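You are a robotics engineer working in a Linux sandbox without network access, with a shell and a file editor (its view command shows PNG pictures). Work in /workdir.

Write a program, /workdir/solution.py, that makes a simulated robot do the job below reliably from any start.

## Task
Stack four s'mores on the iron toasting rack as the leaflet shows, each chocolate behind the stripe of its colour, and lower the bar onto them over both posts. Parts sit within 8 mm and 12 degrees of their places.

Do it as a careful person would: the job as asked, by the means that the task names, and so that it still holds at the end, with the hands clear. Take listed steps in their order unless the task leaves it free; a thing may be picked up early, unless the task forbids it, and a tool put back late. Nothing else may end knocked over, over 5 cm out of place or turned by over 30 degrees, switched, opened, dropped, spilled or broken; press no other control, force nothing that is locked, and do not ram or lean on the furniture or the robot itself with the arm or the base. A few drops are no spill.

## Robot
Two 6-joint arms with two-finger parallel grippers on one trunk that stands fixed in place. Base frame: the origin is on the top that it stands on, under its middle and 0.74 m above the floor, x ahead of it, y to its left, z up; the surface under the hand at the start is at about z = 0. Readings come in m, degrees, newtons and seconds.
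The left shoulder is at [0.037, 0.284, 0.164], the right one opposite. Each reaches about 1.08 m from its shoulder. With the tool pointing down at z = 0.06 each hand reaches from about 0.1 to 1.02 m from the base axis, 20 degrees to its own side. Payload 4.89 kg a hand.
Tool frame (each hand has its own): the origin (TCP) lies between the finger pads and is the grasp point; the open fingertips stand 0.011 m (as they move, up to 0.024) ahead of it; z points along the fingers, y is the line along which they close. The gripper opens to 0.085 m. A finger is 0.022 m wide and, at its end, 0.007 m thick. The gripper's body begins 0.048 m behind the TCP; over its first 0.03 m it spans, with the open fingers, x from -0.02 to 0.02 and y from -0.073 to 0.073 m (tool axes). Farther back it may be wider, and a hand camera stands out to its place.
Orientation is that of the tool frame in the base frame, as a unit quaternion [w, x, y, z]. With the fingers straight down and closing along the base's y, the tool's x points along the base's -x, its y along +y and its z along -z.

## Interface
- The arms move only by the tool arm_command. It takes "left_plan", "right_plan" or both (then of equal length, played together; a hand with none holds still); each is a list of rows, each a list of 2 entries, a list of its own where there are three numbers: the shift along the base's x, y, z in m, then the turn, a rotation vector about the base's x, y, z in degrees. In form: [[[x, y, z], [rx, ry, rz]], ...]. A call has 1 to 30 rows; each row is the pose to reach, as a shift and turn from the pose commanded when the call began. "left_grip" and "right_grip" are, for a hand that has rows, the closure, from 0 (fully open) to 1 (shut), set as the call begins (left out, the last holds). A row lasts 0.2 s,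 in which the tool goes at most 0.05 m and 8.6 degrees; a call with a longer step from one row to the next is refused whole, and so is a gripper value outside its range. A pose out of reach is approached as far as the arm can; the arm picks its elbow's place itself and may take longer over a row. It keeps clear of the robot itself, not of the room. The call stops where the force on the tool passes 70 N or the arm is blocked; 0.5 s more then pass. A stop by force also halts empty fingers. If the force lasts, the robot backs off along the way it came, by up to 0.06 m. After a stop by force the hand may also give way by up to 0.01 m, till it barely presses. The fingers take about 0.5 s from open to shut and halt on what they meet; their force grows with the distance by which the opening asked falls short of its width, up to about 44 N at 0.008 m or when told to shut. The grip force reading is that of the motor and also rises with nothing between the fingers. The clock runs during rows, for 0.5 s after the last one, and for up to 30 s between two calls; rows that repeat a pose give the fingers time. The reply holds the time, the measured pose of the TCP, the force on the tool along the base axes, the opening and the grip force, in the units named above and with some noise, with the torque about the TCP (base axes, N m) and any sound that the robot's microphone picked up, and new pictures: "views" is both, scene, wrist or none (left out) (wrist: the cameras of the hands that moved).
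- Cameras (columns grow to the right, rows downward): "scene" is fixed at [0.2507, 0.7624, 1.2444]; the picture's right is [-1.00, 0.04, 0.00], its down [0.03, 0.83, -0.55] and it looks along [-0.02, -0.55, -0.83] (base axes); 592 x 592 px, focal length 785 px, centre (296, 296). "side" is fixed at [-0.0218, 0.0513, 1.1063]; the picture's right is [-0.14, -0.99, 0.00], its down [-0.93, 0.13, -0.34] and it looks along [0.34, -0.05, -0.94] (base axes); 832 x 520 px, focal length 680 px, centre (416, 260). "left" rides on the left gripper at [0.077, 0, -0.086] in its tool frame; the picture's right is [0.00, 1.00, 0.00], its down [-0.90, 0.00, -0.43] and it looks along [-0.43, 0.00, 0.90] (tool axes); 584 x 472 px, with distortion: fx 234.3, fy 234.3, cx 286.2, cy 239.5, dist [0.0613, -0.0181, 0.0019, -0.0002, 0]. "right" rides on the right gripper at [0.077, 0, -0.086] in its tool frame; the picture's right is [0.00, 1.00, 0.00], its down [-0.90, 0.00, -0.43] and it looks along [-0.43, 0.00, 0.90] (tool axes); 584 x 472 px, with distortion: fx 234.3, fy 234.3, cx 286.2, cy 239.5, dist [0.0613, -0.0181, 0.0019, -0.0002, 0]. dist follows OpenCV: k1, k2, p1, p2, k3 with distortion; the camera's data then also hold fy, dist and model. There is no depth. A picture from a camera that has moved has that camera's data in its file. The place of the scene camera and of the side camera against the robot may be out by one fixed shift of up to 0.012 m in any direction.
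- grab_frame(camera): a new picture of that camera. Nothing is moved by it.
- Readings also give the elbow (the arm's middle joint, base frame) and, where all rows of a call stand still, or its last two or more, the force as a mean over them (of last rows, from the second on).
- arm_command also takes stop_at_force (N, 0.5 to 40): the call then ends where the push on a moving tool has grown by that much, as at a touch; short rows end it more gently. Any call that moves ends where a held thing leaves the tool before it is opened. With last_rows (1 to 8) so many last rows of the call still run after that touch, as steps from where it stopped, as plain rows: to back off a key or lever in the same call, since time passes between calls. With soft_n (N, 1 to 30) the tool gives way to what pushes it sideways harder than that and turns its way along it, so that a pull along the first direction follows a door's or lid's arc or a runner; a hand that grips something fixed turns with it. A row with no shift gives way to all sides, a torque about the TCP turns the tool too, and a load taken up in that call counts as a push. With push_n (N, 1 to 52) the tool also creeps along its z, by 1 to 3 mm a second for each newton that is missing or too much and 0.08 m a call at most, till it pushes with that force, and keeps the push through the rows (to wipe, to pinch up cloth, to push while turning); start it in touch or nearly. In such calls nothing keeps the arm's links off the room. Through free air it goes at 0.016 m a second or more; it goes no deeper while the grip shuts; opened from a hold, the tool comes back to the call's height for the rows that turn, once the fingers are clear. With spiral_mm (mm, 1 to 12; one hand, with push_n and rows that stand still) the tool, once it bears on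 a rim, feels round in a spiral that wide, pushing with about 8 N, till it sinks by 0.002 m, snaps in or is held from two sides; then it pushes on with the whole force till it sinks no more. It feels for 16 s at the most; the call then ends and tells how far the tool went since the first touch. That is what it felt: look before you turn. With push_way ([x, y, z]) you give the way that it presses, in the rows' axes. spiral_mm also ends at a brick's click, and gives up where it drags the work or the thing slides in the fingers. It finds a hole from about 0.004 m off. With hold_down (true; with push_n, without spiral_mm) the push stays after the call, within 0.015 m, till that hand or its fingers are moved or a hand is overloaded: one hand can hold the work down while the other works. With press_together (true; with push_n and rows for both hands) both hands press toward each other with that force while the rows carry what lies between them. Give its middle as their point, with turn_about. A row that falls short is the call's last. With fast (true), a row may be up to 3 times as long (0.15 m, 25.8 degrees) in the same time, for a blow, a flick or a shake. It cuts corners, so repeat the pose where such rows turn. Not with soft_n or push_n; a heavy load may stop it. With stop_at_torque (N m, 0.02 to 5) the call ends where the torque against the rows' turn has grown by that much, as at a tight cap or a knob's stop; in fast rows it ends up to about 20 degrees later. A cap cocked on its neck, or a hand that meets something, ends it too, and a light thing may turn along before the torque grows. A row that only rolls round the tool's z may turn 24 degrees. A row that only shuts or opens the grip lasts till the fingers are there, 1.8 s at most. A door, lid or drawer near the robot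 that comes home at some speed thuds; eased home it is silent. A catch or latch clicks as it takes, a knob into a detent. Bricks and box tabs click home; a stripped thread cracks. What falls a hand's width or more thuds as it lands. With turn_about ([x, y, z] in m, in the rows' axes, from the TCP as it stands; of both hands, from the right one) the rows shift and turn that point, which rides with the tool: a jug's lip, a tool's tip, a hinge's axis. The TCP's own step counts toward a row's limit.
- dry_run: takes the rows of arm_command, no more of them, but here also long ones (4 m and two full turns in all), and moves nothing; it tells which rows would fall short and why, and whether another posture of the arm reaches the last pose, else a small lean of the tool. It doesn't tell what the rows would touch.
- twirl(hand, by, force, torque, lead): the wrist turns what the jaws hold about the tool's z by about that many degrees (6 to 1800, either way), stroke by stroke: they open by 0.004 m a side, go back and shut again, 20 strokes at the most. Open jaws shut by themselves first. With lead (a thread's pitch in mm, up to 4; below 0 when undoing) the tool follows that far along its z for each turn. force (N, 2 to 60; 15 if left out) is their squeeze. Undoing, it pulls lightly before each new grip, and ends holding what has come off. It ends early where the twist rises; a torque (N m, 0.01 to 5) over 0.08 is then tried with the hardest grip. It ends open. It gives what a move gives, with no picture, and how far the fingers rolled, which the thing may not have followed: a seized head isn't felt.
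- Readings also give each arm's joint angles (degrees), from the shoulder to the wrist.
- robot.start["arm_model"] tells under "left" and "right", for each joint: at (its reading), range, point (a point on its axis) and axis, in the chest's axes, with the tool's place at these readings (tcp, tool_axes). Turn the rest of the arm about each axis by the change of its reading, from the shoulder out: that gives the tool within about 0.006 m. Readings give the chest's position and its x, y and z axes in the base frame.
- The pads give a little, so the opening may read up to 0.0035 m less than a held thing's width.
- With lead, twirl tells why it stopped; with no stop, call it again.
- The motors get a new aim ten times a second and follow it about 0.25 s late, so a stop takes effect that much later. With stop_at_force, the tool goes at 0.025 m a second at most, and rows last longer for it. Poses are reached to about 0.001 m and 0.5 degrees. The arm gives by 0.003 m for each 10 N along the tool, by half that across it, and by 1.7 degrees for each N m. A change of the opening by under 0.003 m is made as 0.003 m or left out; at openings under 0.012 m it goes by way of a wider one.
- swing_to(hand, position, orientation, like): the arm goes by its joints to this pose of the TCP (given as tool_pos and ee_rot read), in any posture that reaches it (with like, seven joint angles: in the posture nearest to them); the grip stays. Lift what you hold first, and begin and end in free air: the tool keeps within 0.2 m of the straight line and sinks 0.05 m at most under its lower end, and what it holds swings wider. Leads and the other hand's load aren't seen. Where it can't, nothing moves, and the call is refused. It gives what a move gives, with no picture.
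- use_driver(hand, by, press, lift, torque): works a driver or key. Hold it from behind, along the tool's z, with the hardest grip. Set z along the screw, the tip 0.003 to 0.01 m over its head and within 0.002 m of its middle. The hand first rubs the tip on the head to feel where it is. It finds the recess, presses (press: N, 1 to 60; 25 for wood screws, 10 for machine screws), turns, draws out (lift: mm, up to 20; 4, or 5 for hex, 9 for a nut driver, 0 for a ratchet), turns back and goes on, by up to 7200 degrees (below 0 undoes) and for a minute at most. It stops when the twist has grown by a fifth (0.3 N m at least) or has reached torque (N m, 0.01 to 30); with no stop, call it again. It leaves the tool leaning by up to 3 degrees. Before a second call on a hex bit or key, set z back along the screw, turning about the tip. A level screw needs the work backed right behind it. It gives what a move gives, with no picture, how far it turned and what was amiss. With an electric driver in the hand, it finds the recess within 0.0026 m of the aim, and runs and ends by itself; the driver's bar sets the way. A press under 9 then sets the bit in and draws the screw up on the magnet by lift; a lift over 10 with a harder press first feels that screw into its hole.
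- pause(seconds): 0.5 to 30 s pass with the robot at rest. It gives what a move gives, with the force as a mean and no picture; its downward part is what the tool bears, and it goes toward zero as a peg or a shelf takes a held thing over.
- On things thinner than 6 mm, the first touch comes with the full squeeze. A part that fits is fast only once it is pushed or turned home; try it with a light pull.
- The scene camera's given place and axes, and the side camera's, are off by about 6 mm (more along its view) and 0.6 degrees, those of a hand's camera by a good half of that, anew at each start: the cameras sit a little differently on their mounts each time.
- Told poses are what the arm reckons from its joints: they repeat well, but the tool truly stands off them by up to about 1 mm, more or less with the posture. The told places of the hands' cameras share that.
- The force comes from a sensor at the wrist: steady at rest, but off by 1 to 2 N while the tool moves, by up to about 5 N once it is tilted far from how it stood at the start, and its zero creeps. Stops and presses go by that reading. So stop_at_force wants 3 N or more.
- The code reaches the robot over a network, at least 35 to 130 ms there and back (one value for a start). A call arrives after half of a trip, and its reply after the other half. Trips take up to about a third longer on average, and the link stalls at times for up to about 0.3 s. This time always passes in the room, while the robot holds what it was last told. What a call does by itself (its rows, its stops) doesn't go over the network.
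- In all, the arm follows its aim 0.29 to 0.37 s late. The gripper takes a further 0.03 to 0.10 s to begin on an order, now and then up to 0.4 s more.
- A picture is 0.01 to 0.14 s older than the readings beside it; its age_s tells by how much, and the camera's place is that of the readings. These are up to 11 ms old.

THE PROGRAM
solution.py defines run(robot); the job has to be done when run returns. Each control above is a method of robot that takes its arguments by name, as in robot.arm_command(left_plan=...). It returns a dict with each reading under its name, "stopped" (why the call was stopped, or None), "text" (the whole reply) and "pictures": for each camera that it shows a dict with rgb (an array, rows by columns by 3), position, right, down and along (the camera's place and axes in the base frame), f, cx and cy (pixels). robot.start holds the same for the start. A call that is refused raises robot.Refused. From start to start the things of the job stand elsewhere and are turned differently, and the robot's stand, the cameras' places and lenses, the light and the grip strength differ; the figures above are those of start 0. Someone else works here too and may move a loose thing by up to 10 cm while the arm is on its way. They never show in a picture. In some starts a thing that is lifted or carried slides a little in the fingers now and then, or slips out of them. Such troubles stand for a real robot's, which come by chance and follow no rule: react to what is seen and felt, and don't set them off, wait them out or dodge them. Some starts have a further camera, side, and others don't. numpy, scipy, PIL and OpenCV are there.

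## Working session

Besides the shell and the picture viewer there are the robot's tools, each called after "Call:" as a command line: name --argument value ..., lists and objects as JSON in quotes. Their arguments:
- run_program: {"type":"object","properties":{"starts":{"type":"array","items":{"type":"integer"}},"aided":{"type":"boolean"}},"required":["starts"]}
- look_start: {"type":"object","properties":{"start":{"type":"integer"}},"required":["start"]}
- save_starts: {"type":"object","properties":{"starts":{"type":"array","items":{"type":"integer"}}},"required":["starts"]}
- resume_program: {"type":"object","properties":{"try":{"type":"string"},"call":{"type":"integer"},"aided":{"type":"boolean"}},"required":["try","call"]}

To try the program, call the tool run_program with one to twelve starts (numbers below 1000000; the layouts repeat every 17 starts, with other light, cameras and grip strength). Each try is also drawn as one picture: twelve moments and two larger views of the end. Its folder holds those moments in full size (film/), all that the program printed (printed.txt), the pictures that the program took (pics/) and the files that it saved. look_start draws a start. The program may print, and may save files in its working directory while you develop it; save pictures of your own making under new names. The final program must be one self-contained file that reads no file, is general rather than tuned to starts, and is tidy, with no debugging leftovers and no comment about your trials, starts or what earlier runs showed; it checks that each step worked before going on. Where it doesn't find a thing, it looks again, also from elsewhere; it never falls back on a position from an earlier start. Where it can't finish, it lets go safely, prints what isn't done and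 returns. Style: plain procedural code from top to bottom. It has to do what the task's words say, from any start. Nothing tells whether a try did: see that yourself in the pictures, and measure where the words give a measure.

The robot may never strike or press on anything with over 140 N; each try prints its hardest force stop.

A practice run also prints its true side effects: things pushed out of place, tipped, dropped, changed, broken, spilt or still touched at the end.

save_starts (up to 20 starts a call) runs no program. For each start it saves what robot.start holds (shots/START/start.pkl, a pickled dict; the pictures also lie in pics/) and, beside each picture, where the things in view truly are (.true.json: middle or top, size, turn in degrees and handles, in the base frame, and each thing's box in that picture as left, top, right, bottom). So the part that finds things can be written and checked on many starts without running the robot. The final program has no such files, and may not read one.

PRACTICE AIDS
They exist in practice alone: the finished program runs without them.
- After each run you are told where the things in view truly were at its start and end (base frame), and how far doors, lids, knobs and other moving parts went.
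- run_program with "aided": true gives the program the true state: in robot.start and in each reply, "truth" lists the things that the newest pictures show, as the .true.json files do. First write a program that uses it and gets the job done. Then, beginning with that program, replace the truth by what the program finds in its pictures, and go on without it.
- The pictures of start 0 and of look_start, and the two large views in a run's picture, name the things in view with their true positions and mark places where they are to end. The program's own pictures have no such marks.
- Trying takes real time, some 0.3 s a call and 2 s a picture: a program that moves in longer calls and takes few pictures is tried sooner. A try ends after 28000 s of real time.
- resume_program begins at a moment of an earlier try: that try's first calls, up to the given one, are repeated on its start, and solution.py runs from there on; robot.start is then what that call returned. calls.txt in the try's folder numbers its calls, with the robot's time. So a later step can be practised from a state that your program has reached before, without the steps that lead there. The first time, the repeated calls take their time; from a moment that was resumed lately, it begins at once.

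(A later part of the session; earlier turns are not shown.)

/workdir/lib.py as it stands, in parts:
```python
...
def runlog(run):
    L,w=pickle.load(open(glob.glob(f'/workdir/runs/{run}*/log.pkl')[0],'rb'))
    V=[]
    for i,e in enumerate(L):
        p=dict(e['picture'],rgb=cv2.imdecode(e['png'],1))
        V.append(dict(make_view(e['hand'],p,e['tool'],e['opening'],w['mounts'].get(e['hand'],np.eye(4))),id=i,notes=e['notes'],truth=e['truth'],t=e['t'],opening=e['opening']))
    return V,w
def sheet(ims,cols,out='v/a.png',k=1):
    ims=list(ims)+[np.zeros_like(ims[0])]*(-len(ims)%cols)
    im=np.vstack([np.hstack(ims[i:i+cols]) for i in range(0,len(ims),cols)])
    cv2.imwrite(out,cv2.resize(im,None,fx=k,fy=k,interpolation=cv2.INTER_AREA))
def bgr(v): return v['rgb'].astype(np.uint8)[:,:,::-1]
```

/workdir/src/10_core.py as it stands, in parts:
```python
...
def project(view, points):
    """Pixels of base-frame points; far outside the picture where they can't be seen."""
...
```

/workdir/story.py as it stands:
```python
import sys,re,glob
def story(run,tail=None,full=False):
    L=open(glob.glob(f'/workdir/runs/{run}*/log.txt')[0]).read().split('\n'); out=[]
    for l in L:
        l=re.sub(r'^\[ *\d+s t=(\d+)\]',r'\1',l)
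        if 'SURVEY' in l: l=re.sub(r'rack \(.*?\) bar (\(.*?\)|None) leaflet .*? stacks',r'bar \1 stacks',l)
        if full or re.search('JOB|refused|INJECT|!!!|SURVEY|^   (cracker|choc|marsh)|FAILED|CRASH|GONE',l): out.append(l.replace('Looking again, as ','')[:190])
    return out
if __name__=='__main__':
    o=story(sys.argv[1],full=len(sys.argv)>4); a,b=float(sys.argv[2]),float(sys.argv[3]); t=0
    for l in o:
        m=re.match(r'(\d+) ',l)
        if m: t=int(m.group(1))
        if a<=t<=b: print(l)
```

View /workdir/v/a.png

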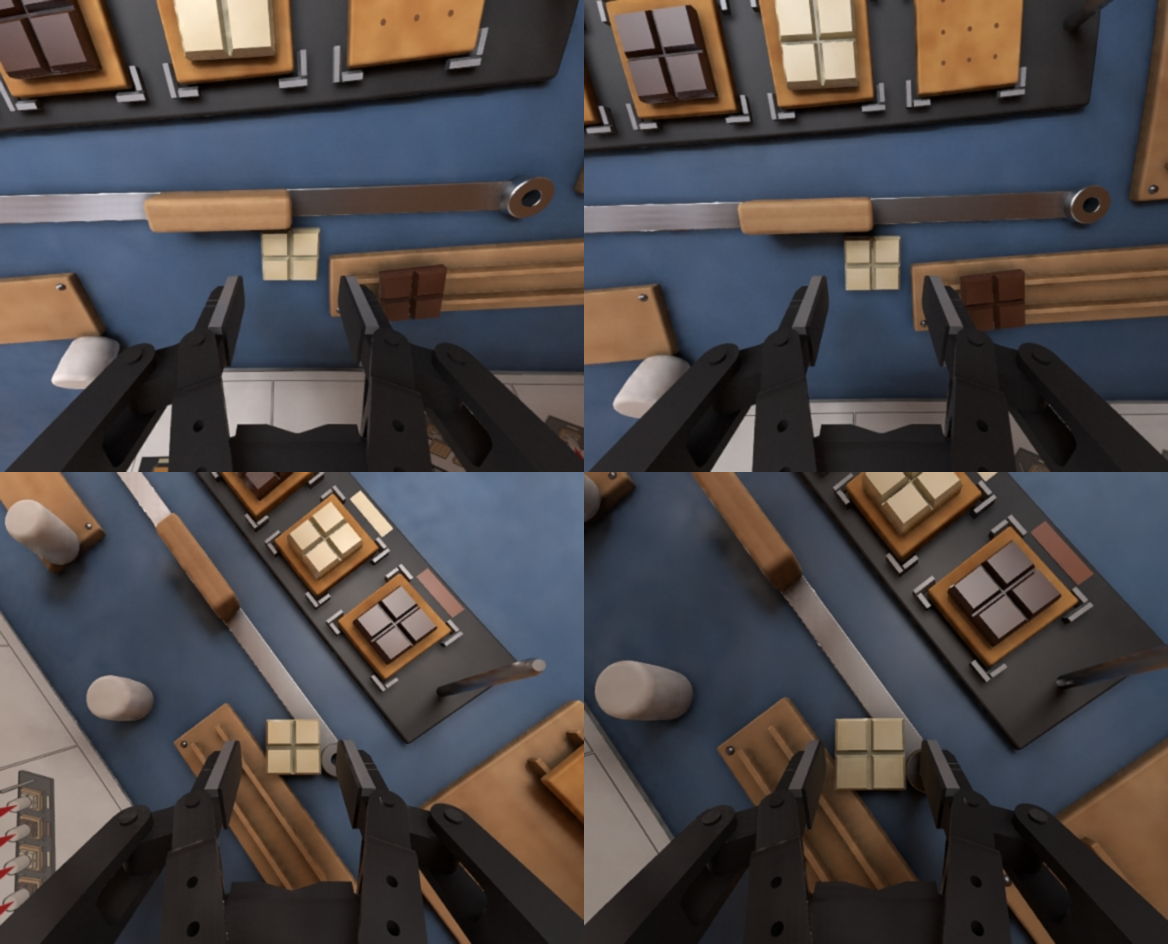

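```bash
cd /workdir && echo == 102; python3 story.py 019_start102 0 9999 | grep -E "INJECT|!!!" | head -14 | cut -c1-100;  python3 story.py 019_start102 0 9999 | tail -22; echo == 105;  python3 story.py 019_start105 1000 9999 | tail -26; echo == 107;  python3 story.py 019_start107 1000 9999 | tail -36
```

```text
== 102
171 INJECT cracker 10 23 (348.2,-71.7,99.9 yaw -129.1 tilt 0)
172 !!! injected drop.
439 INJECT chocolate 8 18 (323.0,150.8,100.2 yaw -88.6 tilt 0)
440 !!! injected drop.
556 INJECT chocolate 16 26 (284.1,82.7,100.0 yaw -71.5 tilt 9)
558 !!! injected drop.
648 !!! the chocolate met something above its place.
774 !!! the chocolate met something above its place.
845 !!! the chocolate met something above its place.
1187 INJECT marshmallow 14 24 (357.6,-174.4,99.8 yaw 116.4 tilt 0)
1189 !!! injected drop.
1509 INJECT bar 10 12 (259.7,-8.6,125.7 yaw -90.2 tilt 0)
1510 !!! injected drop.
1825 INJECT cracker 25 26 (259.3,31.4,109.6 yaw 89.9 tilt 0)
1802 JOB left cracker (322.4,-128.5,16.9 yaw 5.0 tilt 5) -> bay 1 (259.5,32.1,52.8 yaw -90.1 tilt 0) lean 0
1825 INJECT cracker 25 26 (259.3,31.4,109.6 yaw 89.9 tilt 0)
1826 !!! injected drop.
1852   still cracker (321.2,-128.4,17.2 yaw 4.6 tilt 14) views 6 q 0.19 of 0.66 GONE
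1906 SURVEY to view 318 bar None stacks [4, 3, 3, 3] loose 3 missing [0, 0, 0] 
   cracker (259.6,30.3,53.0 yaw 0.9 tilt 0) 100
1942 JOB left cracker (314.9,22.0,10.4 yaw -7.1 tilt 12) -> bay 2 (259.0,-47.8,52.8 yaw -90.1 tilt 0) lean 12
1974 JOB left cracker (305.8,-52.4,11.1 yaw -0.2 tilt 19) -> bay 3 (258.8,-127.8,52.8 yaw -90.1 tilt 0) lean 12
1993 INJECT cracker 9 25 (291.5,-80.9,104.9 yaw 145.1 tilt 8)
1994 !!! injected drop.
2022   still cracker (305.2,-52.9,12.9 yaw -1.0 tilt 23) views 4 q 0.27 of 0.66 GONE
2022   still cracker (259.4,-47.7,52.8 yaw -90.8 tilt 0) views 2 q 0.26 of 0.45 GONE
2075 SURVEY to view 344 bar None stacks [4, 4, 3, 3] loose 1 missing [1, 0, 0] 
   cracker (298.5,-69.6,11.2 yaw 71.7 tilt 16) 96
2111 JOB left cracker (298.5,-69.6,11.2 yaw -17.7 tilt 16) -> bay 2 (259.0,-47.8,52.8 yaw 89.9 tilt 0) lean 32
2146 !!! no cracker can be brought to the rack.
2223 SURVEY to view 368 bar None stacks [4, 4, 4, 3] loose 0 missing [1, 0, 0] 
2223 !!! no cracker can be brought to the rack.
2333 SURVEY to view 388 bar None stacks [4, 4, 4, 3] loose 0 missing [1, 0, 0] 
2333 !!! no cracker can be brought to the rack.
2443 SURVEY to view 408 bar None stacks [4, 4, 4, 3] loose 0 missing [1, 0, 0] 
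2443 !!! no cracker can be brought to the rack.
== 105
1013 JOB right cracker (330.4,126.5,18.2 yaw 16.3 tilt 0) -> bay 1 (288.0,21.7,52.8 yaw -90.1 tilt 0) lean 0
1020   see FAILED 162 [0.3 1.5 0. ] like 0.25  TRUTH-est [-1.4 -0.5 -4.2] yaw -0.3 tilt 24
1020 !!! the cracker is not where it was.
1045   still cracker (330.4,126.5,18.2 yaw 16.3 tilt 0) views 6 q 0.60 of 0.66 GONE
1084 SURVEY to view 183 bar (367.4,4.1,0.0 yaw 88.3 tilt 0) stacks [4, 3, 4, 4] loose 1 missing [0, 0, 0] 
   cracker (328.9,126.1,12.0 yaw 17.3 tilt 15) 50
1118 JOB right cracker (328.9,126.1,12.0 yaw 17.3 tilt 15) -> bay 1 (287.8,21.9,52.8 yaw 90.0 tilt 0) lean 12
1122   see FAILED 183 [-1.4  1.2  0. ] like 0.41  TRUTH-est [ 0.1 -0.1  2. ] yaw -1.3 tilt 24
1122 !!! the cracker is not where it was.
1187 SURVEY to view 204 bar (367.5,4.1,0.0 yaw 88.3 tilt 0) stacks [4, 3, 4, 4] loose 1 missing [0, 0, 0] 
   cracker (329.1,126.2,12.9 yaw 17.0 tilt 18) 47
1221 JOB right cracker (329.1,126.2,12.9 yaw 17.0 tilt 18) -> bay 1 (288.0,21.9,52.8 yaw 90.0 tilt 0) lean 12
1226   see FAILED 204 [-1.5  1.   0. ] like 0.49  TRUTH-est [-0.1 -0.2  1.1] yaw -1.0 tilt 24
1226 !!! the cracker is not where it was.
1289 SURVEY to view 225 bar (367.6,4.2,0.0 yaw 88.3 tilt 0) stacks [4, 3, 4, 4] loose 1 missing [0, 0, 0] 
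   cracker (329.2,126.0,10.7 yaw 17.4 tilt 9) 51
1323 JOB right cracker (329.2,126.0,10.7 yaw 17.4 tilt 9) -> bay 1 (288.0,22.0,52.8 yaw -90.1 tilt 0) lean 0
1327   see FAILED 225 [-1.9  1.5  0. ] like 0.39  TRUTH-est [-0.2  0.   3.3] yaw -1.4 tilt 24
1327 !!! the cracker is not where it was.
== 107
1010 INJECT cracker 7 40 (257.3,248.0,124.4 yaw -130.2 tilt 14)
1012 !!! injected drop.
1036   still cracker (259.1,272.8,13.3 yaw 69.6 tilt 16) views 4 q 0.11 of 0.66 GONE
1036 SURVEY to view 176 bar (337.4,61.3,0.0 yaw 83.0 tilt 0) stacks [3, 3, 3, 3] loose 4 missing [0, 0, 0] 
   cracker (258.2,266.7,12.2 yaw 65.6 tilt 14) 109
1046 JOB left cracker (258.2,266.7,12.2 yaw 65.6 tilt 14) -> bay 1 (182.0,87.9,52.8 yaw 74.6 tilt 0) lean 0
1080 JOB right cracker (244.8,-306.5,18.2 yaw -4.1 tilt 0) -> bay 2 (160.7,10.8,52.8 yaw 74.6 tilt 0) lean 12
1108 JOB right cracker (246.0,-226.9,18.2 yaw -82.8 tilt 0) -> bay 3 (139.4,-66.4,52.8 yaw 164.6 tilt 0) lean 0
1154 JOB left cracker (250.5,408.9,18.2 yaw -7.3 tilt 0) -> bay 0 (203.2,165.0,52.8 yaw -105.4 tilt 0) lean 12
1206 SURVEY to view 200 bar (337.4,61.2,0.0 yaw 83.0 tilt 0) stacks [4, 4, 4, 4] loose 0 missing [0, 0, 0] 
1212 JOB left bar (337.4,61.2,0.0 yaw -97.0 tilt 0) -> bay None (171.3,48.9,56.0 yaw -105.4 tilt 0) lean 0
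1238 INJECT bar 10 13 (172.6,47.6,125.9 yaw 74.5 tilt 0)
1240 !!! injected drop.
1266   still bar (337.7,60.9,0.0 yaw -97.0 tilt 0) views 8 q 0.10 of 0.60 GONE
1266   still cracker (204.2,164.9,52.8 yaw -105.2 tilt 0) views 3 q 0.32 of 0.45 GONE
1266   still cracker (182.9,87.0,52.8 yaw 74.8 tilt 0) views 2 q 0.27 of 0.45 GONE
1266   still cracker (161.2,11.7,52.8 yaw 74.0 tilt 0) views 2 q 0.29 of 0.45 GONE
1266   still cracker (141.1,-66.2,52.8 yaw 165.0 tilt 0) views 2 q 0.22 of 0.45 GONE
1319 SURVEY to view 224 bar (453.3,316.8,0.2 yaw 90.4 tilt 18) stacks [3, 3, 3, 3] loose 2 missing [2, 0, 0] 
   cracker (183.2,-76.6,26.7 yaw 75.7 tilt 10) 119
   cracker (205.3,-4.6,28.0 yaw 75.4 tilt 0) 114
1355 JOB left cracker (205.3,-4.6,28.0 yaw -14.6 tilt 0) -> bay 0 (203.4,164.8,52.8 yaw 74.6 tilt 0) lean 0
1384 JOB left cracker (183.2,-76.6,26.7 yaw 165.6 tilt 10) -> bay 1 (182.1,87.7,52.8 yaw 74.6 tilt 0) lean 0
1426 !!! no cracker can be brought to the rack.
1449   still bar (453.3,316.8,0.2 yaw 90.4 tilt 18) views 5 q 0.56 of 0.60 GONE
1502 SURVEY to view 252 bar None stacks [4, 4, 3, 3] loose 0 missing [2, 0, 0] 
1502 !!! no cracker can be brought to the rack.
1612 SURVEY to view 272 bar (453.2,317.3,0.0 yaw 89.9 tilt 0) stacks [4, 4, 3, 3] loose 0 missing [2, 0, 0] 
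1612 !!! no cracker can be brought to the rack.
1668   still bar (453.2,317.3,0.0 yaw 89.9 tilt 0) views 5 q 0.57 of 0.60 GONE
1722 SURVEY to view 292 bar None stacks [4, 4, 3, 3] loose 0 missing [2, 0, 0] 
1722 !!! no cracker can be brought to the rack.
```

```bash
cd /workdir && cat > /tmp/a.py <<'E'
from lib import *
def top(run,n=3,last=20,first=None,c=None,z=0.02):
    V,w=runlog(run); c=w['rack'][:3,3] if c is None else np.array(c)
    S=V[-last:] if first is None else V[first:first+last]
    S=sorted(S,key=lambda v:np.linalg.norm(project(v,c)-(292,150)))[:n]
    return [bgr(v)[:300] for v in S]
a=top('019_start102',2)+top('019_start107',2)+top('019_start103',2)
V,w=runlog('019_start105'); a+=[bgr(V[204])[100:400],bgr(V[225])[100:400]]
sheet(a,2)
E
python3 - < /tmp/a.py; python3 story.py 019_start103 0 9999 | grep -E "INJECT|!!!|SURVEY" | tail -24 | cut -c1-150
```

```text
1711 !!! the arm was stopped in row 8 (left hand): the held thing left the tool; the commanded pose is now the measured one.
1746 SURVEY to view 318 bar (308.1,-19.1,0.0 yaw 77.2 tilt 0) stacks [4, 3, 2, 4] loose 3 missing [0, 0, 0] 
1775 INJECT marshmallow 19 23 (225.3,-40.4,100.6 yaw 76.3 tilt 1)
1776 !!! injected drop.
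1815 SURVEY to view 329 bar (308.2,-19.3,0.0 yaw 77.2 tilt 0) stacks [4, 3, 2, 4] loose 3 missing [0, 0, 0] 
1905 SURVEY to view 345 bar (308.0,-19.1,0.0 yaw 77.2 tilt 0) stacks [4, 4, 4, 4] loose 0 missing [0, 0, 0] 
1936 INJECT bar 4 11 (270.5,-12.1,112.4 yaw 76.9 tilt 0)
1937 !!! injected drop.
1963 SURVEY to view 357 bar (306.2,-18.8,0.0 yaw -103.2 tilt 0) stacks [4, 4, 4, 4] loose 0 missing [0, 0, 0] 
2042 SURVEY to view 371 bar (234.1,-2.4,56.0 yaw -103.5 tilt 0) stacks [4, 4, 4, 4] loose 0 missing [0, 0, 0] 
2106 SURVEY to view 384 bar (363.0,18.2,0.0 yaw -92.7 tilt 0) stacks [4, 4, 4, 4] loose 0 missing [0, 0, 0] 
2178 SURVEY to view 398 bar (234.3,-2.6,56.0 yaw -103.3 tilt 0) stacks [4, 4, 4, 4] loose 0 missing [0, 0, 0] 
2241 SURVEY to view 411 bar (363.0,18.4,0.0 yaw -92.5 tilt 0) stacks [4, 4, 4, 4] loose 0 missing [0, 0, 0] 
2314 SURVEY to view 425 bar (234.0,-1.9,56.0 yaw -103.0 tilt 0) stacks [4, 4, 4, 4] loose 0 missing [0, 0, 0] 
2378 SURVEY to view 438 bar (362.7,19.1,0.0 yaw -92.9 tilt 0) stacks [4, 4, 4, 4] loose 0 missing [0, 0, 0] 
2453 SURVEY to view 452 bar (233.5,-2.7,56.0 yaw -103.2 tilt 0) stacks [4, 4, 4, 4] loose 0 missing [0, 0, 0] 
2512 SURVEY to view 465 bar (363.5,12.6,16.3 yaw 107.2 tilt 5) stacks [3, 4, 4, 4] loose 1 missing [0, 0, 0] 
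2556 !!! the bar is not where it was.
2580 SURVEY to view 475 bar (363.6,12.5,16.3 yaw 107.2 tilt 5) stacks [3, 4, 4, 4] loose 1 missing [0, 0, 0] 
2608 INJECT bar 9 15 (362.1,14.7,125.9 yaw -93.0 tilt 12)
2610 !!! injected drop.
2636 SURVEY to view 486 bar (380.5,20.7,0.0 yaw 80.5 tilt 0) stacks [3, 4, 4, 4] loose 1 missing [0, 0, 0] 
2636 !!! no cracker can be brought to the rack.
2669 !!! Not done: the bays hold [3, 4, 4, 4] of 4 parts each, and the bar is not on.
```

View /workdir/v/a.png

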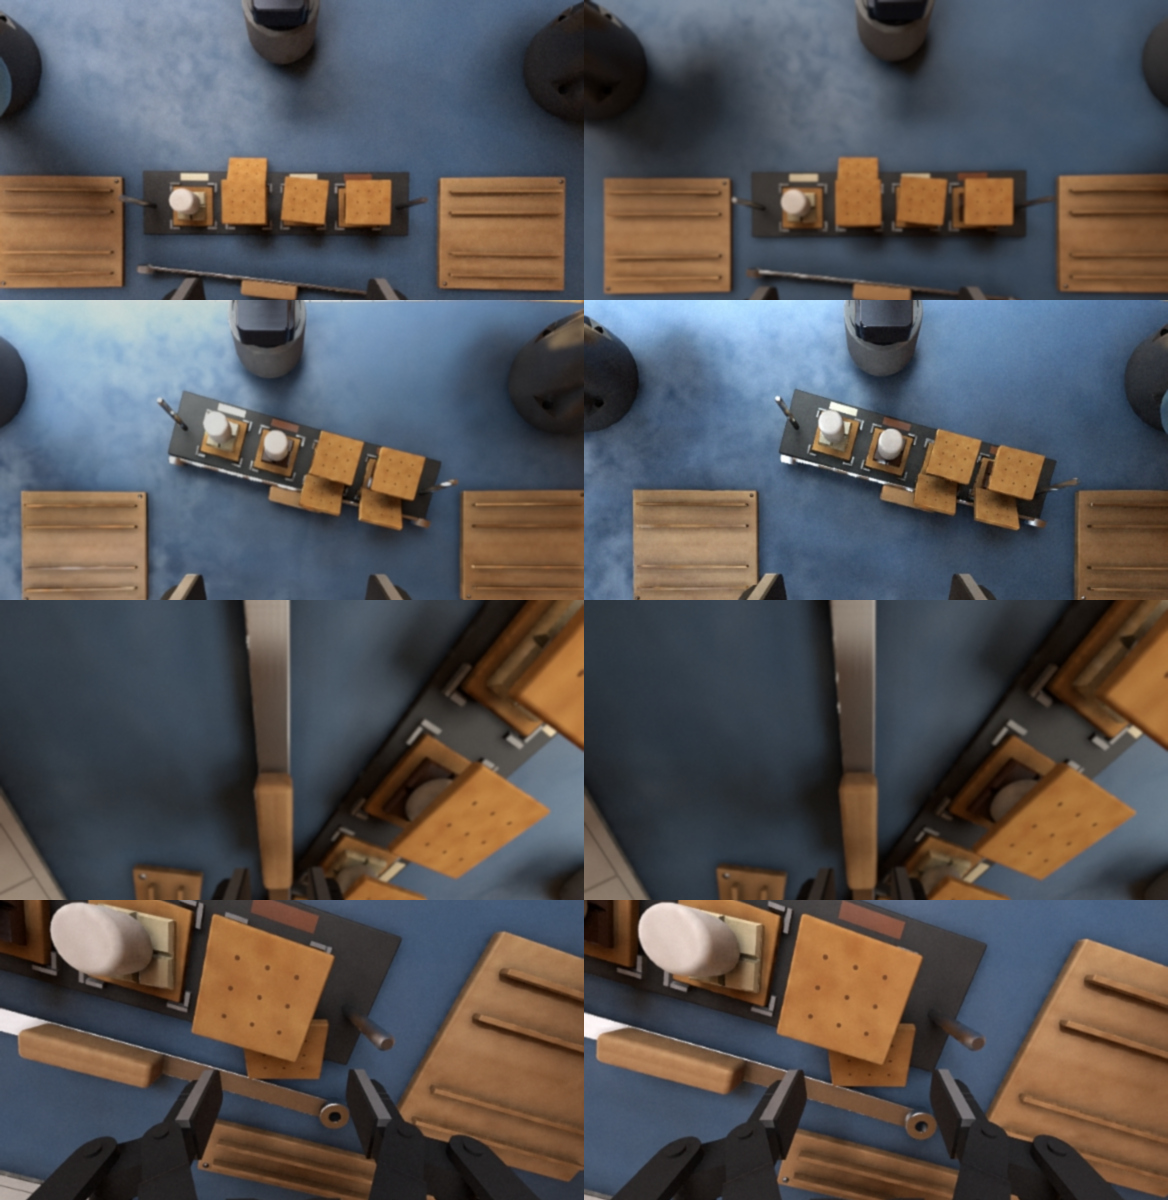

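```bash
cd /workdir && echo == 112; python3 story.py 019_start112 380 9999 | head -32 | cut -c1-150; echo == 108; python3 story.py 019_start108 380 1500 | grep -v "^   cracker" | head -50| cut -c1-150
```

```text
== 112
423 SURVEY to view 70 bar (319.6,31.9,0.0 yaw 88.9 tilt 0) stacks [1, 1, 1, 1] loose 12 missing [0, 0, 0] 
430 JOB left chocolate (386.4,380.5,18.5 yaw 0.8 tilt 0) -> bay 1 (230.2,83.2,16.0 yaw -90.1 tilt 0) lean 0
445 INJECT chocolate 12 24 (324.7,175.3,99.8 yaw 123.2 tilt 0)
446 !!! injected drop.
470   still chocolate (385.7,379.3,18.5 yaw 0.0 tilt 0) views 4 q 0.24 of 0.66 GONE
470 SURVEY to view 80 bar (319.8,31.8,0.0 yaw 89.0 tilt 0) stacks [1, 1, 1, 1] loose 12 missing [0, 0, 0] 
   chocolate (345.1,236.0,16.7 yaw 45.6 tilt 25) 221
480 JOB left chocolate (345.1,236.0,16.7 yaw 45.6 tilt 25) -> bay 3 (230.3,-76.7,16.0 yaw -90.0 tilt 0) lean 12
488 !!! the fingers met something beside the chocolate.
509 SURVEY to view 89 bar (319.6,31.8,0.0 yaw 89.0 tilt 0) stacks [1, 1, 1, 1] loose 12 missing [0, 0, 0] 
516 JOB left chocolate (345.1,236.2,16.7 yaw 45.5 tilt 25) -> bay 3 (230.5,-76.8,16.0 yaw -90.0 tilt 0) lean 22
547 JOB left chocolate (383.5,316.5,18.5 yaw -0.1 tilt 0) -> bay 1 (230.5,83.2,16.0 yaw -90.0 tilt 0) lean 0
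567 INJECT chocolate 19 24 (231.3,82.6,99.8 yaw 89.4 tilt 0)
568 !!! injected drop.
593   still chocolate (383.2,315.5,18.5 yaw -0.3 tilt 0) views 2 q 0.13 of 0.66 GONE
593 SURVEY to view 103 bar (319.6,31.6,0.0 yaw 89.0 tilt 0) stacks [1, 1, 1, 2] loose 11 missing [0, 0, 0] 
   cracker (200.9,409.2,18.2 yaw -1.7 tilt 0) 51
   chocolate (383.8,170.4,18.5 yaw -0.3 tilt 0) 36
   chocolate (384.6,243.8,18.5 yaw 0.9 tilt 0) 42
   chocolate (251.8,98.4,14.8 yaw 9.9 tilt 0) 189
602 JOB left chocolate (251.8,98.4,14.8 yaw -170.1 tilt 0) -> bay 1 (230.4,83.3,16.0 yaw -90.0 tilt 0) lean 12
634 JOB left chocolate (383.8,170.4,18.5 yaw -0.3 tilt 0) -> bay 0 (230.4,163.3,16.0 yaw -90.0 tilt 0) lean 0
662 JOB left chocolate (384.6,243.8,18.5 yaw 0.9 tilt 0) -> bay 2 (230.4,3.3,16.0 yaw -90.0 tilt 0) lean 0
712 SURVEY to view 123 bar (319.8,31.8,0.0 yaw 89.0 tilt 0) stacks [2, 2, 2, 2] loose 8 missing [0, 0, 0] 
719 JOB left marshmallow (516.1,-161.7,15.0 yaw 3.1 tilt 0) -> bay 0 (230.4,163.3,34.5 yaw -90.0 tilt 0) lean 0
755 INJECT marshmallow 16 23 (256.9,128.2,100.5 yaw 99.2 tilt 0)
757 !!! injected drop.
781   still marshmallow (515.0,-161.5,15.0 yaw 3.1 tilt 0) views 4 q 0.01 of 0.66 GONE
781 SURVEY to view 134 bar (319.8,31.9,0.0 yaw 88.9 tilt 0) stacks [2, 2, 2, 2] loose 8 missing [0, 0, 0] 
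   marshmallow (292.7,61.7,14.2 yaw -99.1 tilt 90) 181
791 JOB left marshmallow (292.7,61.7,14.2 yaw -179.5 tilt 90) -> bay 3 (230.3,-76.6,34.5 yaw -90.0 tilt 0) lean 48
842 JOB left marshmallow (231.6,-65.0,34.5 yaw -90.3 tilt 0) -> bay 3 (230.3,-76.6,34.5 yaw -90.0 tilt 0) lean 0
== 108
386 JOB left chocolate (434.1,437.0,22.3 yaw -0.4 tilt 0) -> bay 3 (269.4,-24.3,16.0 yaw -90.8 tilt 0) lean 0
413 JOB left chocolate (434.9,219.8,18.5 yaw 0.1 tilt 0) -> bay 2 (270.5,55.7,16.0 yaw -90.8 tilt 0) lean 0
433 INJECT chocolate 20 24 (270.6,56.3,87.6 yaw 89.4 tilt 0)
434 !!! injected drop.
460   still chocolate (434.0,218.9,18.5 yaw -0.3 tilt 0) views 5 q 0.16 of 0.66 GONE
460   still chocolate (387.1,105.5,19.0 yaw 38.7 tilt 11) views 6 q 0.57 of 0.66 GONE
497 SURVEY to view 92 bar (362.6,96.7,0.0 yaw 89.8 tilt 0) stacks [1, 1, 1, 2] loose 11 missing [0, 0, 0] 
   chocolate (435.4,293.1,18.5 yaw 0.5 tilt 0) 35
   chocolate (280.8,61.0,15.6 yaw 5.7 tilt 0) 43
   chocolate (388.9,104.8,24.3 yaw 31.7 tilt 7) 121
533 JOB left chocolate (388.9,104.8,24.3 yaw -148.3 tilt 7) -> bay 1 (271.5,135.6,16.0 yaw -90.8 tilt 0) lean 12
542   see FAILED 92 [-0.   1.4  0. ] like 0.53  TRUTH-est [-1.9  1.2 -5.3] yaw 11.3 tilt 36
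542 !!! the chocolate is not where it was.
567   still chocolate (388.9,104.8,24.3 yaw 31.7 tilt 7) views 6 q 0.60 of 0.66 GONE
603 SURVEY to view 113 bar (362.7,96.5,0.0 yaw 89.8 tilt 0) stacks [1, 1, 1, 2] loose 11 missing [0, 0, 0] 
   chocolate (435.0,293.0,18.5 yaw -0.1 tilt 0) 35
   chocolate (388.9,104.5,24.5 yaw 31.6 tilt 7) 111
639 JOB left chocolate (388.9,104.5,24.5 yaw -148.4 tilt 7) -> bay 1 (271.6,135.7,16.0 yaw -90.8 tilt 0) lean 12
648   see FAILED 113 [0.  1.8 0. ] like 0.52  TRUTH-est [-1.9  1.5 -5.5] yaw 11.4 tilt 36
648 !!! the chocolate is not where it was.
673   still chocolate (388.9,104.5,24.5 yaw 31.6 tilt 7) views 6 q 0.56 of 0.66 GONE
709 SURVEY to view 134 bar (362.9,96.5,0.0 yaw 90.0 tilt 0) stacks [1, 1, 1, 2] loose 10 missing [0, 1, 0] 
745 JOB left chocolate (281.0,61.0,15.6 yaw 6.0 tilt 0) -> bay 2 (270.5,55.6,16.0 yaw -90.8 tilt 0) lean 0
774 JOB left chocolate (435.3,292.8,18.5 yaw -0.1 tilt 0) -> bay 0 (272.7,215.6,16.0 yaw 89.2 tilt 0) lean 0
802 !!! no chocolate can be brought to the rack.
860 SURVEY to view 162 bar (362.7,96.8,0.0 yaw 89.8 tilt 0) stacks [2, 1, 2, 2] loose 9 missing [0, 0, 0] 
   chocolate (389.2,104.6,23.9 yaw 29.8 tilt 5) 116
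878 JOB left chocolate (389.2,104.6,23.9 yaw -150.2 tilt 5) -> bay 1 (271.4,135.6,16.0 yaw -90.9 tilt 0) lean 12
887   see FAILED 162 [-0.3  1.5  0. ] like 0.50  TRUTH-est [-2.2  1.4 -4.9] yaw 13.2 tilt 36
887 !!! the chocolate is not where it was.
912   still chocolate (389.2,104.6,23.9 yaw 29.8 tilt 5) views 6 q 0.57 of 0.66 GONE
948 SURVEY to view 183 bar (362.7,96.5,0.0 yaw 89.9 tilt 0) stacks [2, 1, 2, 2] loose 9 missing [0, 0, 0] 
   chocolate (387.4,105.4,19.3 yaw 38.3 tilt 12) 128
984 JOB left chocolate (387.4,105.4,19.3 yaw 127.4 tilt 12) -> bay 1 (271.7,135.7,16.0 yaw -90.8 tilt 0) lean 48
993   see FAILED 183 [0.8 0.  0. ] like 0.58  TRUTH-est [-0.4  0.6 -0.3] yaw 5.6 tilt 36
993 !!! the chocolate is not where it was.
1019   still chocolate (387.4,105.4,19.3 yaw 38.3 tilt 12) views 6 q 0.58 of 0.66 GONE
1056 SURVEY to view 204 bar (362.7,96.7,0.0 yaw 89.9 tilt 0) stacks [2, 1, 2, 2] loose 9 missing [0, 0, 0] 
   chocolate (389.3,104.5,24.3 yaw 30.0 tilt 6) 113
1092 JOB left chocolate (389.3,104.5,24.3 yaw -150.0 tilt 6) -> bay 1 (271.4,135.7,16.0 yaw -90.8 tilt 0) lean 12
1101   see FAILED 204 [-0.4  1.5  0. ] like 0.54  TRUTH-est [-2.2  1.2 -4.7] yaw 11.9 tilt 36
1101 !!! the chocolate is not where it was.
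1126   still chocolate (389.3,104.5,24.3 yaw 30.0 tilt 6) views 6 q 0.57 of 0.66 GONE
1162 SURVEY to view 225 bar (362.8,96.7,0.0 yaw 89.9 tilt 0) stacks [2, 1, 2, 2] loose 8 missing [0, 1, 0] 
1162 !!! no chocolate can be brought to the rack.
1254 SURVEY to view 245 bar (362.7,96.6,0.0 yaw 89.9 tilt 0) stacks [2, 1, 2, 2] loose 9 missing [0, 0, 0] 
   chocolate (387.5,105.6,19.6 yaw 37.9 tilt 12) 131
1272 JOB left chocolate (387.5,105.6,19.6 yaw 127.1 tilt 12) -> bay 1 (271.6,135.7,16.0 yaw -90.8 tilt 0) lean 48
1281   see FAILED 245 [ 0.5 -0.   0. ] like 0.62  TRUTH-est [-0.5  0.4 -0.6] yaw 5.9 tilt 36
1281 !!! the chocolate is not where it was.
```

```bash
cd /workdir && python3 story.py 019_start103 1965 2135 f | cut -c1-170 | grep -v "bar off" | head -40;  python3 story.py 019_start103 2455 2515 f | cut -c1-200 | head -30; echo == 110; grep -B4 -A2 "steps farther" runs/019_start110/log.txt | cut -c1-200
```

```text
1969 JOB left bar (306.2,-18.8,0.0 yaw -103.2 tilt 0) -> bay None (233.9,-2.2,56.0 yaw -103.3 tilt 0) lean 0
1975   rack [0.1 0.2 0. ] -0.11 like 0.93
1978   eyes 358 [-0.4  0.5 -0.4 -0.5] like 0.74 0.98
1984   see 359 [1.  0.1 0. ] yaw -0.1 like 0.74 
1990   lowered: left -0.8  off [ 0.2  0.  -0.8] F [0.4, -0.8, 1.0] T [0.1, 0.04, 0.02]
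1990   see 360 [ 0.8 -2.1  0. ] yaw -0.0 like 0.68 
1991   gripped 8.0 0.02 22.5 F [0.4, -0.9, 1.1]
1995   rack [0.2 0.1 0. ] -0.08 like 0.92
1998   lowered: left -0.0  off [-0.9 -0.1 -0. ] F [0.9, -0.9, -0.7] T [0.12, 0.11, 0.02]
2008   lowered: left -0.2  off [-0.1  0.1 -0.2] F [0.3, -0.8, -1.2] T [0.1, 0.04, 0.01]
2010   lowered: left 0.3  off [ 0.2 -0.1  0.3] F [1.0, -0.7, -0.9] T [0.09, 0.12, 0.0]
2019   rack [-0.1  0.2  0. ] -0.08 like 0.89
2019   final ends [-1.   0.2  0.5 -1.  -0.6  0.2]
2019   still cracker (206.3,-118.5,52.8 yaw 76.8 tilt 0) views 1 q 0.21 of 0.45 GONE
2019 bar_is_on False
2042   still cracker (206.3,-118.4,52.8 yaw 76.8 tilt 0) views 3 q 0.50 of 0.45 
2042 SURVEY to view 371 bar (234.1,-2.4,56.0 yaw -103.5 tilt 0) stacks [4, 4, 4, 4] loose 0 missing [0, 0, 0] 
2053   rack [0.2 0.1 0. ] -0.10 like 0.90
2053   final ends [ 0.8  0.8  3.   0.8 -0.6  2.3]
2053   still cracker (206.3,-118.4,52.8 yaw 76.8 tilt 0) views 1 q 0.22 of 0.45 GONE
2053 bar_is_on False
2053 JOB left bar (234.1,-2.4,56.0 yaw -103.5 tilt 0) -> bay None (362.7,19.3,0.0 yaw -92.9 tilt 0) lean 0
2056   eyes 372 [-0.6  0.7 -0.6 -0.1] like 0.69 0.73
2062   see 373 [0.4 0.2 0. ] yaw -0.3 like 0.74 
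2068   lowered: left 0.3  off [0.3 0.3 0.3] F [0.1, -0.8, 1.0] T [0.09, 0.0, 0.0]
2068   see 374 [ 0.9 -0.6  0. ] yaw -0.1 like 0.72 
2070   gripped 8.0 0.02 21.9 F [0.1, -1.2, 1.7]
2079   lowered: left 0.1  off [ 0.2 -0.5  0.1] F [-0.6, -1.1, -0.5] T [0.03, -0.07, -0.03]
2106 SURVEY to view 384 bar (363.0,18.2,0.0 yaw -92.7 tilt 0) stacks [4, 4, 4, 4] loose 0 missing [0, 0, 0] 
2112 JOB left bar (363.0,18.2,0.0 yaw -92.7 tilt 0) -> bay None (233.9,-2.3,56.0 yaw -103.3 tilt 0) lean 0
2117   rack [0.  0.4 0. ] -0.12 like 0.91
2120   eyes 385 [-0.3  0.1 -0.3 -0.6] like 0.77 0.99
2126   see 386 [ 1.1 -0.2  0. ] yaw -0.1 like 0.76 
2132   lowered: left 0.1  off [ 0.3 -0.7  0.1] F [0.2, -1.2, 1.0] T [0.15, 0.01, 0.01]
2132   see 387 [ 0.9 -0.2  0. ] yaw -0.2 like 0.68 
2134   gripped 8.0 0.02 21.9 F [-0.2, -1.3, 1.5]
2464   rack [-0.   0.1  0. ] -0.08 like 0.88
2464   final ends [-0.9 -1.1  0.9 -0.9 -0.2  1. ]
2464   still cracker (206.3,-118.4,52.8 yaw 76.8 tilt 0) views 1 q 0.24 of 0.45 GONE
2464 bar_is_on False
2464 JOB left bar (233.5,-2.7,56.0 yaw -103.2 tilt 0) -> bay None (362.7,19.3,0.0 yaw -92.9 tilt 0) lean 0
2468   eyes 453 [-0.6 -0.3 -0.6 -0.8] like 0.73 0.83
2474   see 454 [ 1.3 -0.   0. ] yaw -0.3 like 0.73 
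2480   lowered: left -0.5  off [ 0.2  0.2 -0.5] F [0.1, -1.7, 1.0] T [0.22, -0.01, 0.0]
2480   see 455 [ 0.8 -0.8  0. ] yaw 0.3 like 0.70 
2482   gripped 8.0 0.02 21.8 F [0.6, -1.7, 1.7]
2486   lowered: left 41.0 stopped in row 3 (left hand): the force on the tool changed  off [-0.4 -0.7 41. ] F [-1.9, -2.3, -2.1] T [0.1, 0.07, 0.46]
2512   still bar (362.7,19.3,0.0 yaw -92.9 tilt 0) views 8 q 0.29 of 0.60 GONE
2512   still rack (234.0,-2.0,0.0 yaw -103.4 tilt 0) views 4 q 0.17 of 0.60 GONE
2512   still cracker (302.4,125.1,52.7 yaw -100.4 tilt 0) views 5 q 0.37 of 0.45 GONE
2512   still marshmallow (302.2,124.3,34.5 yaw 80.2 tilt 0) views 5 q 0.51 of 0.45 
2512 SURVEY to view 465 bar (363.5,12.6,16.3 yaw 107.2 tilt 5) stacks [3, 4, 4, 4] loose 1 missing [0, 0, 0] 
   cracker (365.1,140.6,17.4 yaw 39.6 tilt 11) 87
== 110
[ 702s t=665]   see 104 [0.1 0.2 0. ] yaw 0.0 like 0.92  TRUTH-est [-0.7  0.1  0. ] yaw -37.5 tilt 0
[ 704s t=670]   lowered: left 0.7  off [ 0.1 -0.1  0.7] F [-0.9, 0.5, 0.1] T [-0.06, -0.1, 0.02]
[ 705s t=670]   see 105 [0.1 0.5 0. ] yaw 0.0 like 0.89  TRUTH-est [-0.9 -0.4  0. ] yaw -37.5 tilt 0
[ 706s t=672]   gripped 29.0 0.0293 1.8 F [-0.9, 0.6, 0.6]
[ 707s t=673] !!! Looking again, as row 1 steps farther than a row can; nothing moved.
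[ 708s t=673]   in hand NONE 106 like 0.08  TRUTH-est [-16.6  -4.2 -65.5] yaw -33.4 tilt 0
[ 708s t=673]   not holding 0.1 0.0285
```

```bash
cd /workdir && python3 story.py 019_start112 842 1200 | cut -c1-170 | grep -v "^   cracker" | head -30; echo; python3 story.py 019_start102 556 880 f | grep -vE "^   cracker|rack \[" | cut -c1-190 | head -44
```

```text
842 JOB left marshmallow (231.6,-65.0,34.5 yaw -90.3 tilt 0) -> bay 3 (230.3,-76.6,34.5 yaw -90.0 tilt 0) lean 0
855   see FAILED 138 [-1.  -2.2  0. ] like 0.47  TRUTH-est [-97.9  15.7 -19.3] yaw -9.6 tilt 0
855 !!! the marshmallow is not where it was.
879   still marshmallow (231.6,-65.0,34.5 yaw -90.3 tilt 0) views 3 q 0.41 of 0.66 GONE
879   still chocolate (230.8,-77.5,16.0 yaw -89.6 tilt 0) views 3 q 0.24 of 0.45 GONE
917 SURVEY to view 159 bar (319.9,31.6,0.0 yaw 89.0 tilt 0) stacks [2, 2, 2, 1] loose 8 missing [0, 1, 0] 
   marshmallow (229.6,-74.5,32.8 yaw -2.4 tilt 0) 175
917 !!! no chocolate can be brought to the rack.
1007 SURVEY to view 179 bar (319.9,31.8,0.0 yaw 89.0 tilt 0) stacks [2, 2, 2, 1] loose 9 missing [0, 0, 0] 
   chocolate (239.6,93.7,63.0 yaw 0.6 tilt 9) 46
1043 JOB left chocolate (239.6,93.7,63.0 yaw 0.6 tilt 9) -> bay None (383.8,170.4,18.5 yaw -0.3 tilt 0) lean 0
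1048   see FAILED 179 [-2.   0.8  0. ] like 0.28  TRUTH-est [ -7.6  -9.7 -47. ] yaw -0.6 tilt 0
1048 !!! the chocolate is not where it was.
1071   still chocolate (239.6,93.7,63.0 yaw 0.6 tilt 9) views 2 q 0.25 of 0.66 GONE
1106 SURVEY to view 200 bar (319.9,31.7,0.0 yaw 88.9 tilt 0) stacks [2, 2, 2, 1] loose 8 missing [0, 1, 0] 
1106 !!! no chocolate can be brought to the rack.
1196 SURVEY to view 220 bar (319.9,31.7,0.0 yaw 88.9 tilt 0) stacks [2, 2, 2, 1] loose 8 missing [0, 1, 0] 
1196 !!! no chocolate can be brought to the rack.

556 INJECT chocolate 16 26 (284.1,82.7,100.0 yaw -71.5 tilt 9)
558 !!! injected drop.
558   not holding 0.0 0.0524
585   still cracker (260.6,282.2,15.8 yaw 2.2 tilt 5) views 4 q 0.75 of 0.66 
585   still marshmallow (157.7,-81.2,15.0 yaw -5.1 tilt 0) views 3 q 0.75 of 0.66 
585   still chocolate (389.4,250.4,8.9 yaw -179.5 tilt 14) views 3 q 0.14 of 0.66 GONE
585   still cracker (255.9,-362.5,18.2 yaw 1.8 tilt 0) views 4 q 0.73 of 0.66 
585 SURVEY to view 104 bar (348.4,-9.5,0.0 yaw 95.4 tilt 0) stacks [1, 1, 1, 1] loose 12 missing [0, 0, 0] 
   chocolate (433.2,279.3,18.5 yaw 1.0 tilt 0) 154
   chocolate (436.1,120.1,18.5 yaw 0.7 tilt 0) 29
   chocolate (308.0,117.1,11.5 yaw 34.3 tilt 8) 156
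595 JOB right chocolate (433.2,279.3,18.5 yaw 1.0 tilt 0) -> bay 3 (259.0,-127.9,16.0 yaw -90.0 tilt 0) lean 0
600   see 104 [-1.2 -0.8  0. ] yaw 0.8 like 0.77  TRUTH-est [0.  1.5 0.5] yaw -0.8 tilt 0
600   see 104 [-0.3 -0.5  0. ] yaw 0.9 like 0.77  TRUTH-est [0.  1.5 0.5] yaw -0.8 tilt 0
606   lowered: left 0.4  off [ 0.5 -0.4  0.4] F [0.2, 0.1, 1.0] T [-0.03, 0.03, 0.04]
606   see 105 [-0.1  0.4  0. ] yaw -0.4 like 0.63  TRUTH-est [0.1 1.1 0.5] yaw -0.4 tilt 0
608   gripped 37.5 0.04 8.4 F [-0.4, 0.5, 1.6]
614   in hand 106 [-1.7 -1.2  0. ] tilt 0.5 like 0.75 grip 8.5  TRUTH-est [ 1.4  0.3 -0.2] yaw 1.0 tilt 1
620   lowered: left -0.5  off [ 0.5 -0.1 -0.5] F [-0.6, 0.5, 1.2] T [-0.09, -0.09, 0.03]
623   see 107 [0.6 0.1 0. ] yaw 0.4 like 0.80  TRUTH-est [ 1.1 -0.2  0. ] yaw 0.6 tilt 0
623 JOB right chocolate (435.8,192.8,18.5 yaw 0.4 tilt 0) -> bay 0 (259.1,112.1,16.0 yaw 90.0 tilt 0) lean 0
629   see 108 [-1.6  0.3  0. ] yaw -0.7 like 0.76  TRUTH-est [ 0.7 -0.1  0.5] yaw 0.3 tilt 0
629   see 108 [-1.   0.1  0. ] yaw -0.7 like 0.76  TRUTH-est [ 0.8 -0.1  0.5] yaw 0.3 tilt 0
635   lowered: left 0.2  off [0.2 0.6 0.2] F [-0.1, 0.7, 0.8] T [-0.12, -0.01, 0.03]
635   see 109 [-0.3 -0.2  0. ] yaw 0.5 like 0.61  TRUTH-est [1.1 0.  0.5] yaw -0.3 tilt 0
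637   gripped 37.5 0.04 8.4 F [0.0, 0.3, 1.1]
643   in hand 110 [-0.8  0.7  0. ] tilt 0.1 like 0.61 grip 8.4  TRUTH-est [1.  0.1 0.3] yaw 0.0 tilt 0
648   lowered: left 6.1 stopped in row 23 (right hand): the force on the tool change off [0.2 0.2 6.1] F [-0.7, 0.7, 1.7] T [-0.08, -0.1, 0.04]
648 !!! the chocolate met something above its place.
660   lowered: left 0.4  off [0.2 0.  0.4] F [-0.3, 0.6, 1.1] T [-0.11, -0.05, 0.04]
690   still bar (348.4,-9.5,0.0 yaw 95.4 tilt 0) views 8 q 0.70 of 0.60 
690   still cracker (260.9,282.8,15.8 yaw 2.9 tilt 5) views 2 q 0.71 of 0.66 
690   still marshmallow (157.5,-81.2,15.0 yaw -5.1 tilt 0) views 3 q 0.75 of 0.66 
690   still cracker (255.9,-363.1,18.2 yaw 1.8 tilt 0) views 2 q 0.58 of 0.66 GONE
690   still chocolate (308.0,117.1,11.5 yaw 34.3 tilt 8) views 6 q 0.75 of 0.66 
732 SURVEY to view 131 bar (348.9,-9.9,0.0 yaw 95.3 tilt 0) stacks [1, 1, 1, 2] loose 11 missing [0, 0, 0] 
   chocolate (435.7,192.7,18.5 yaw -0.6 tilt 0) 29
   chocolate (435.7,119.8,18.5 yaw -0.1 tilt 0) 29
   chocolate (308.2,117.0,11.5 yaw 35.5 tilt 8) 156
751 JOB right chocolate (435.7,192.7,18.5 yaw -0.6 tilt 0) -> bay 0 (259.4,112.1,16.0 yaw 90.0 tilt 0) lean 0
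755   see 131 [-1.4  1.   0. ] yaw 0.7 like 0.75  TRUTH-est [0.7 0.3 0.5] yaw -0.2 tilt 0
755   see 131 [-1.   0.7  0. ] yaw 1.0 like 0.75  TRUTH-est [0.7 0.3 0.5] yaw -0.2 tilt 0
761   lowered: left 0.4  off [0.3 0.  0.4] F [-0.2, -0.1, 0.9] T [0.0, -0.01, 0.04]
761   see 132 [-0.3 -0.4  0. ] yaw 0.1 like 0.62  TRUTH-est [1.  0.8 0.5] yaw -0.3 tilt 0
```

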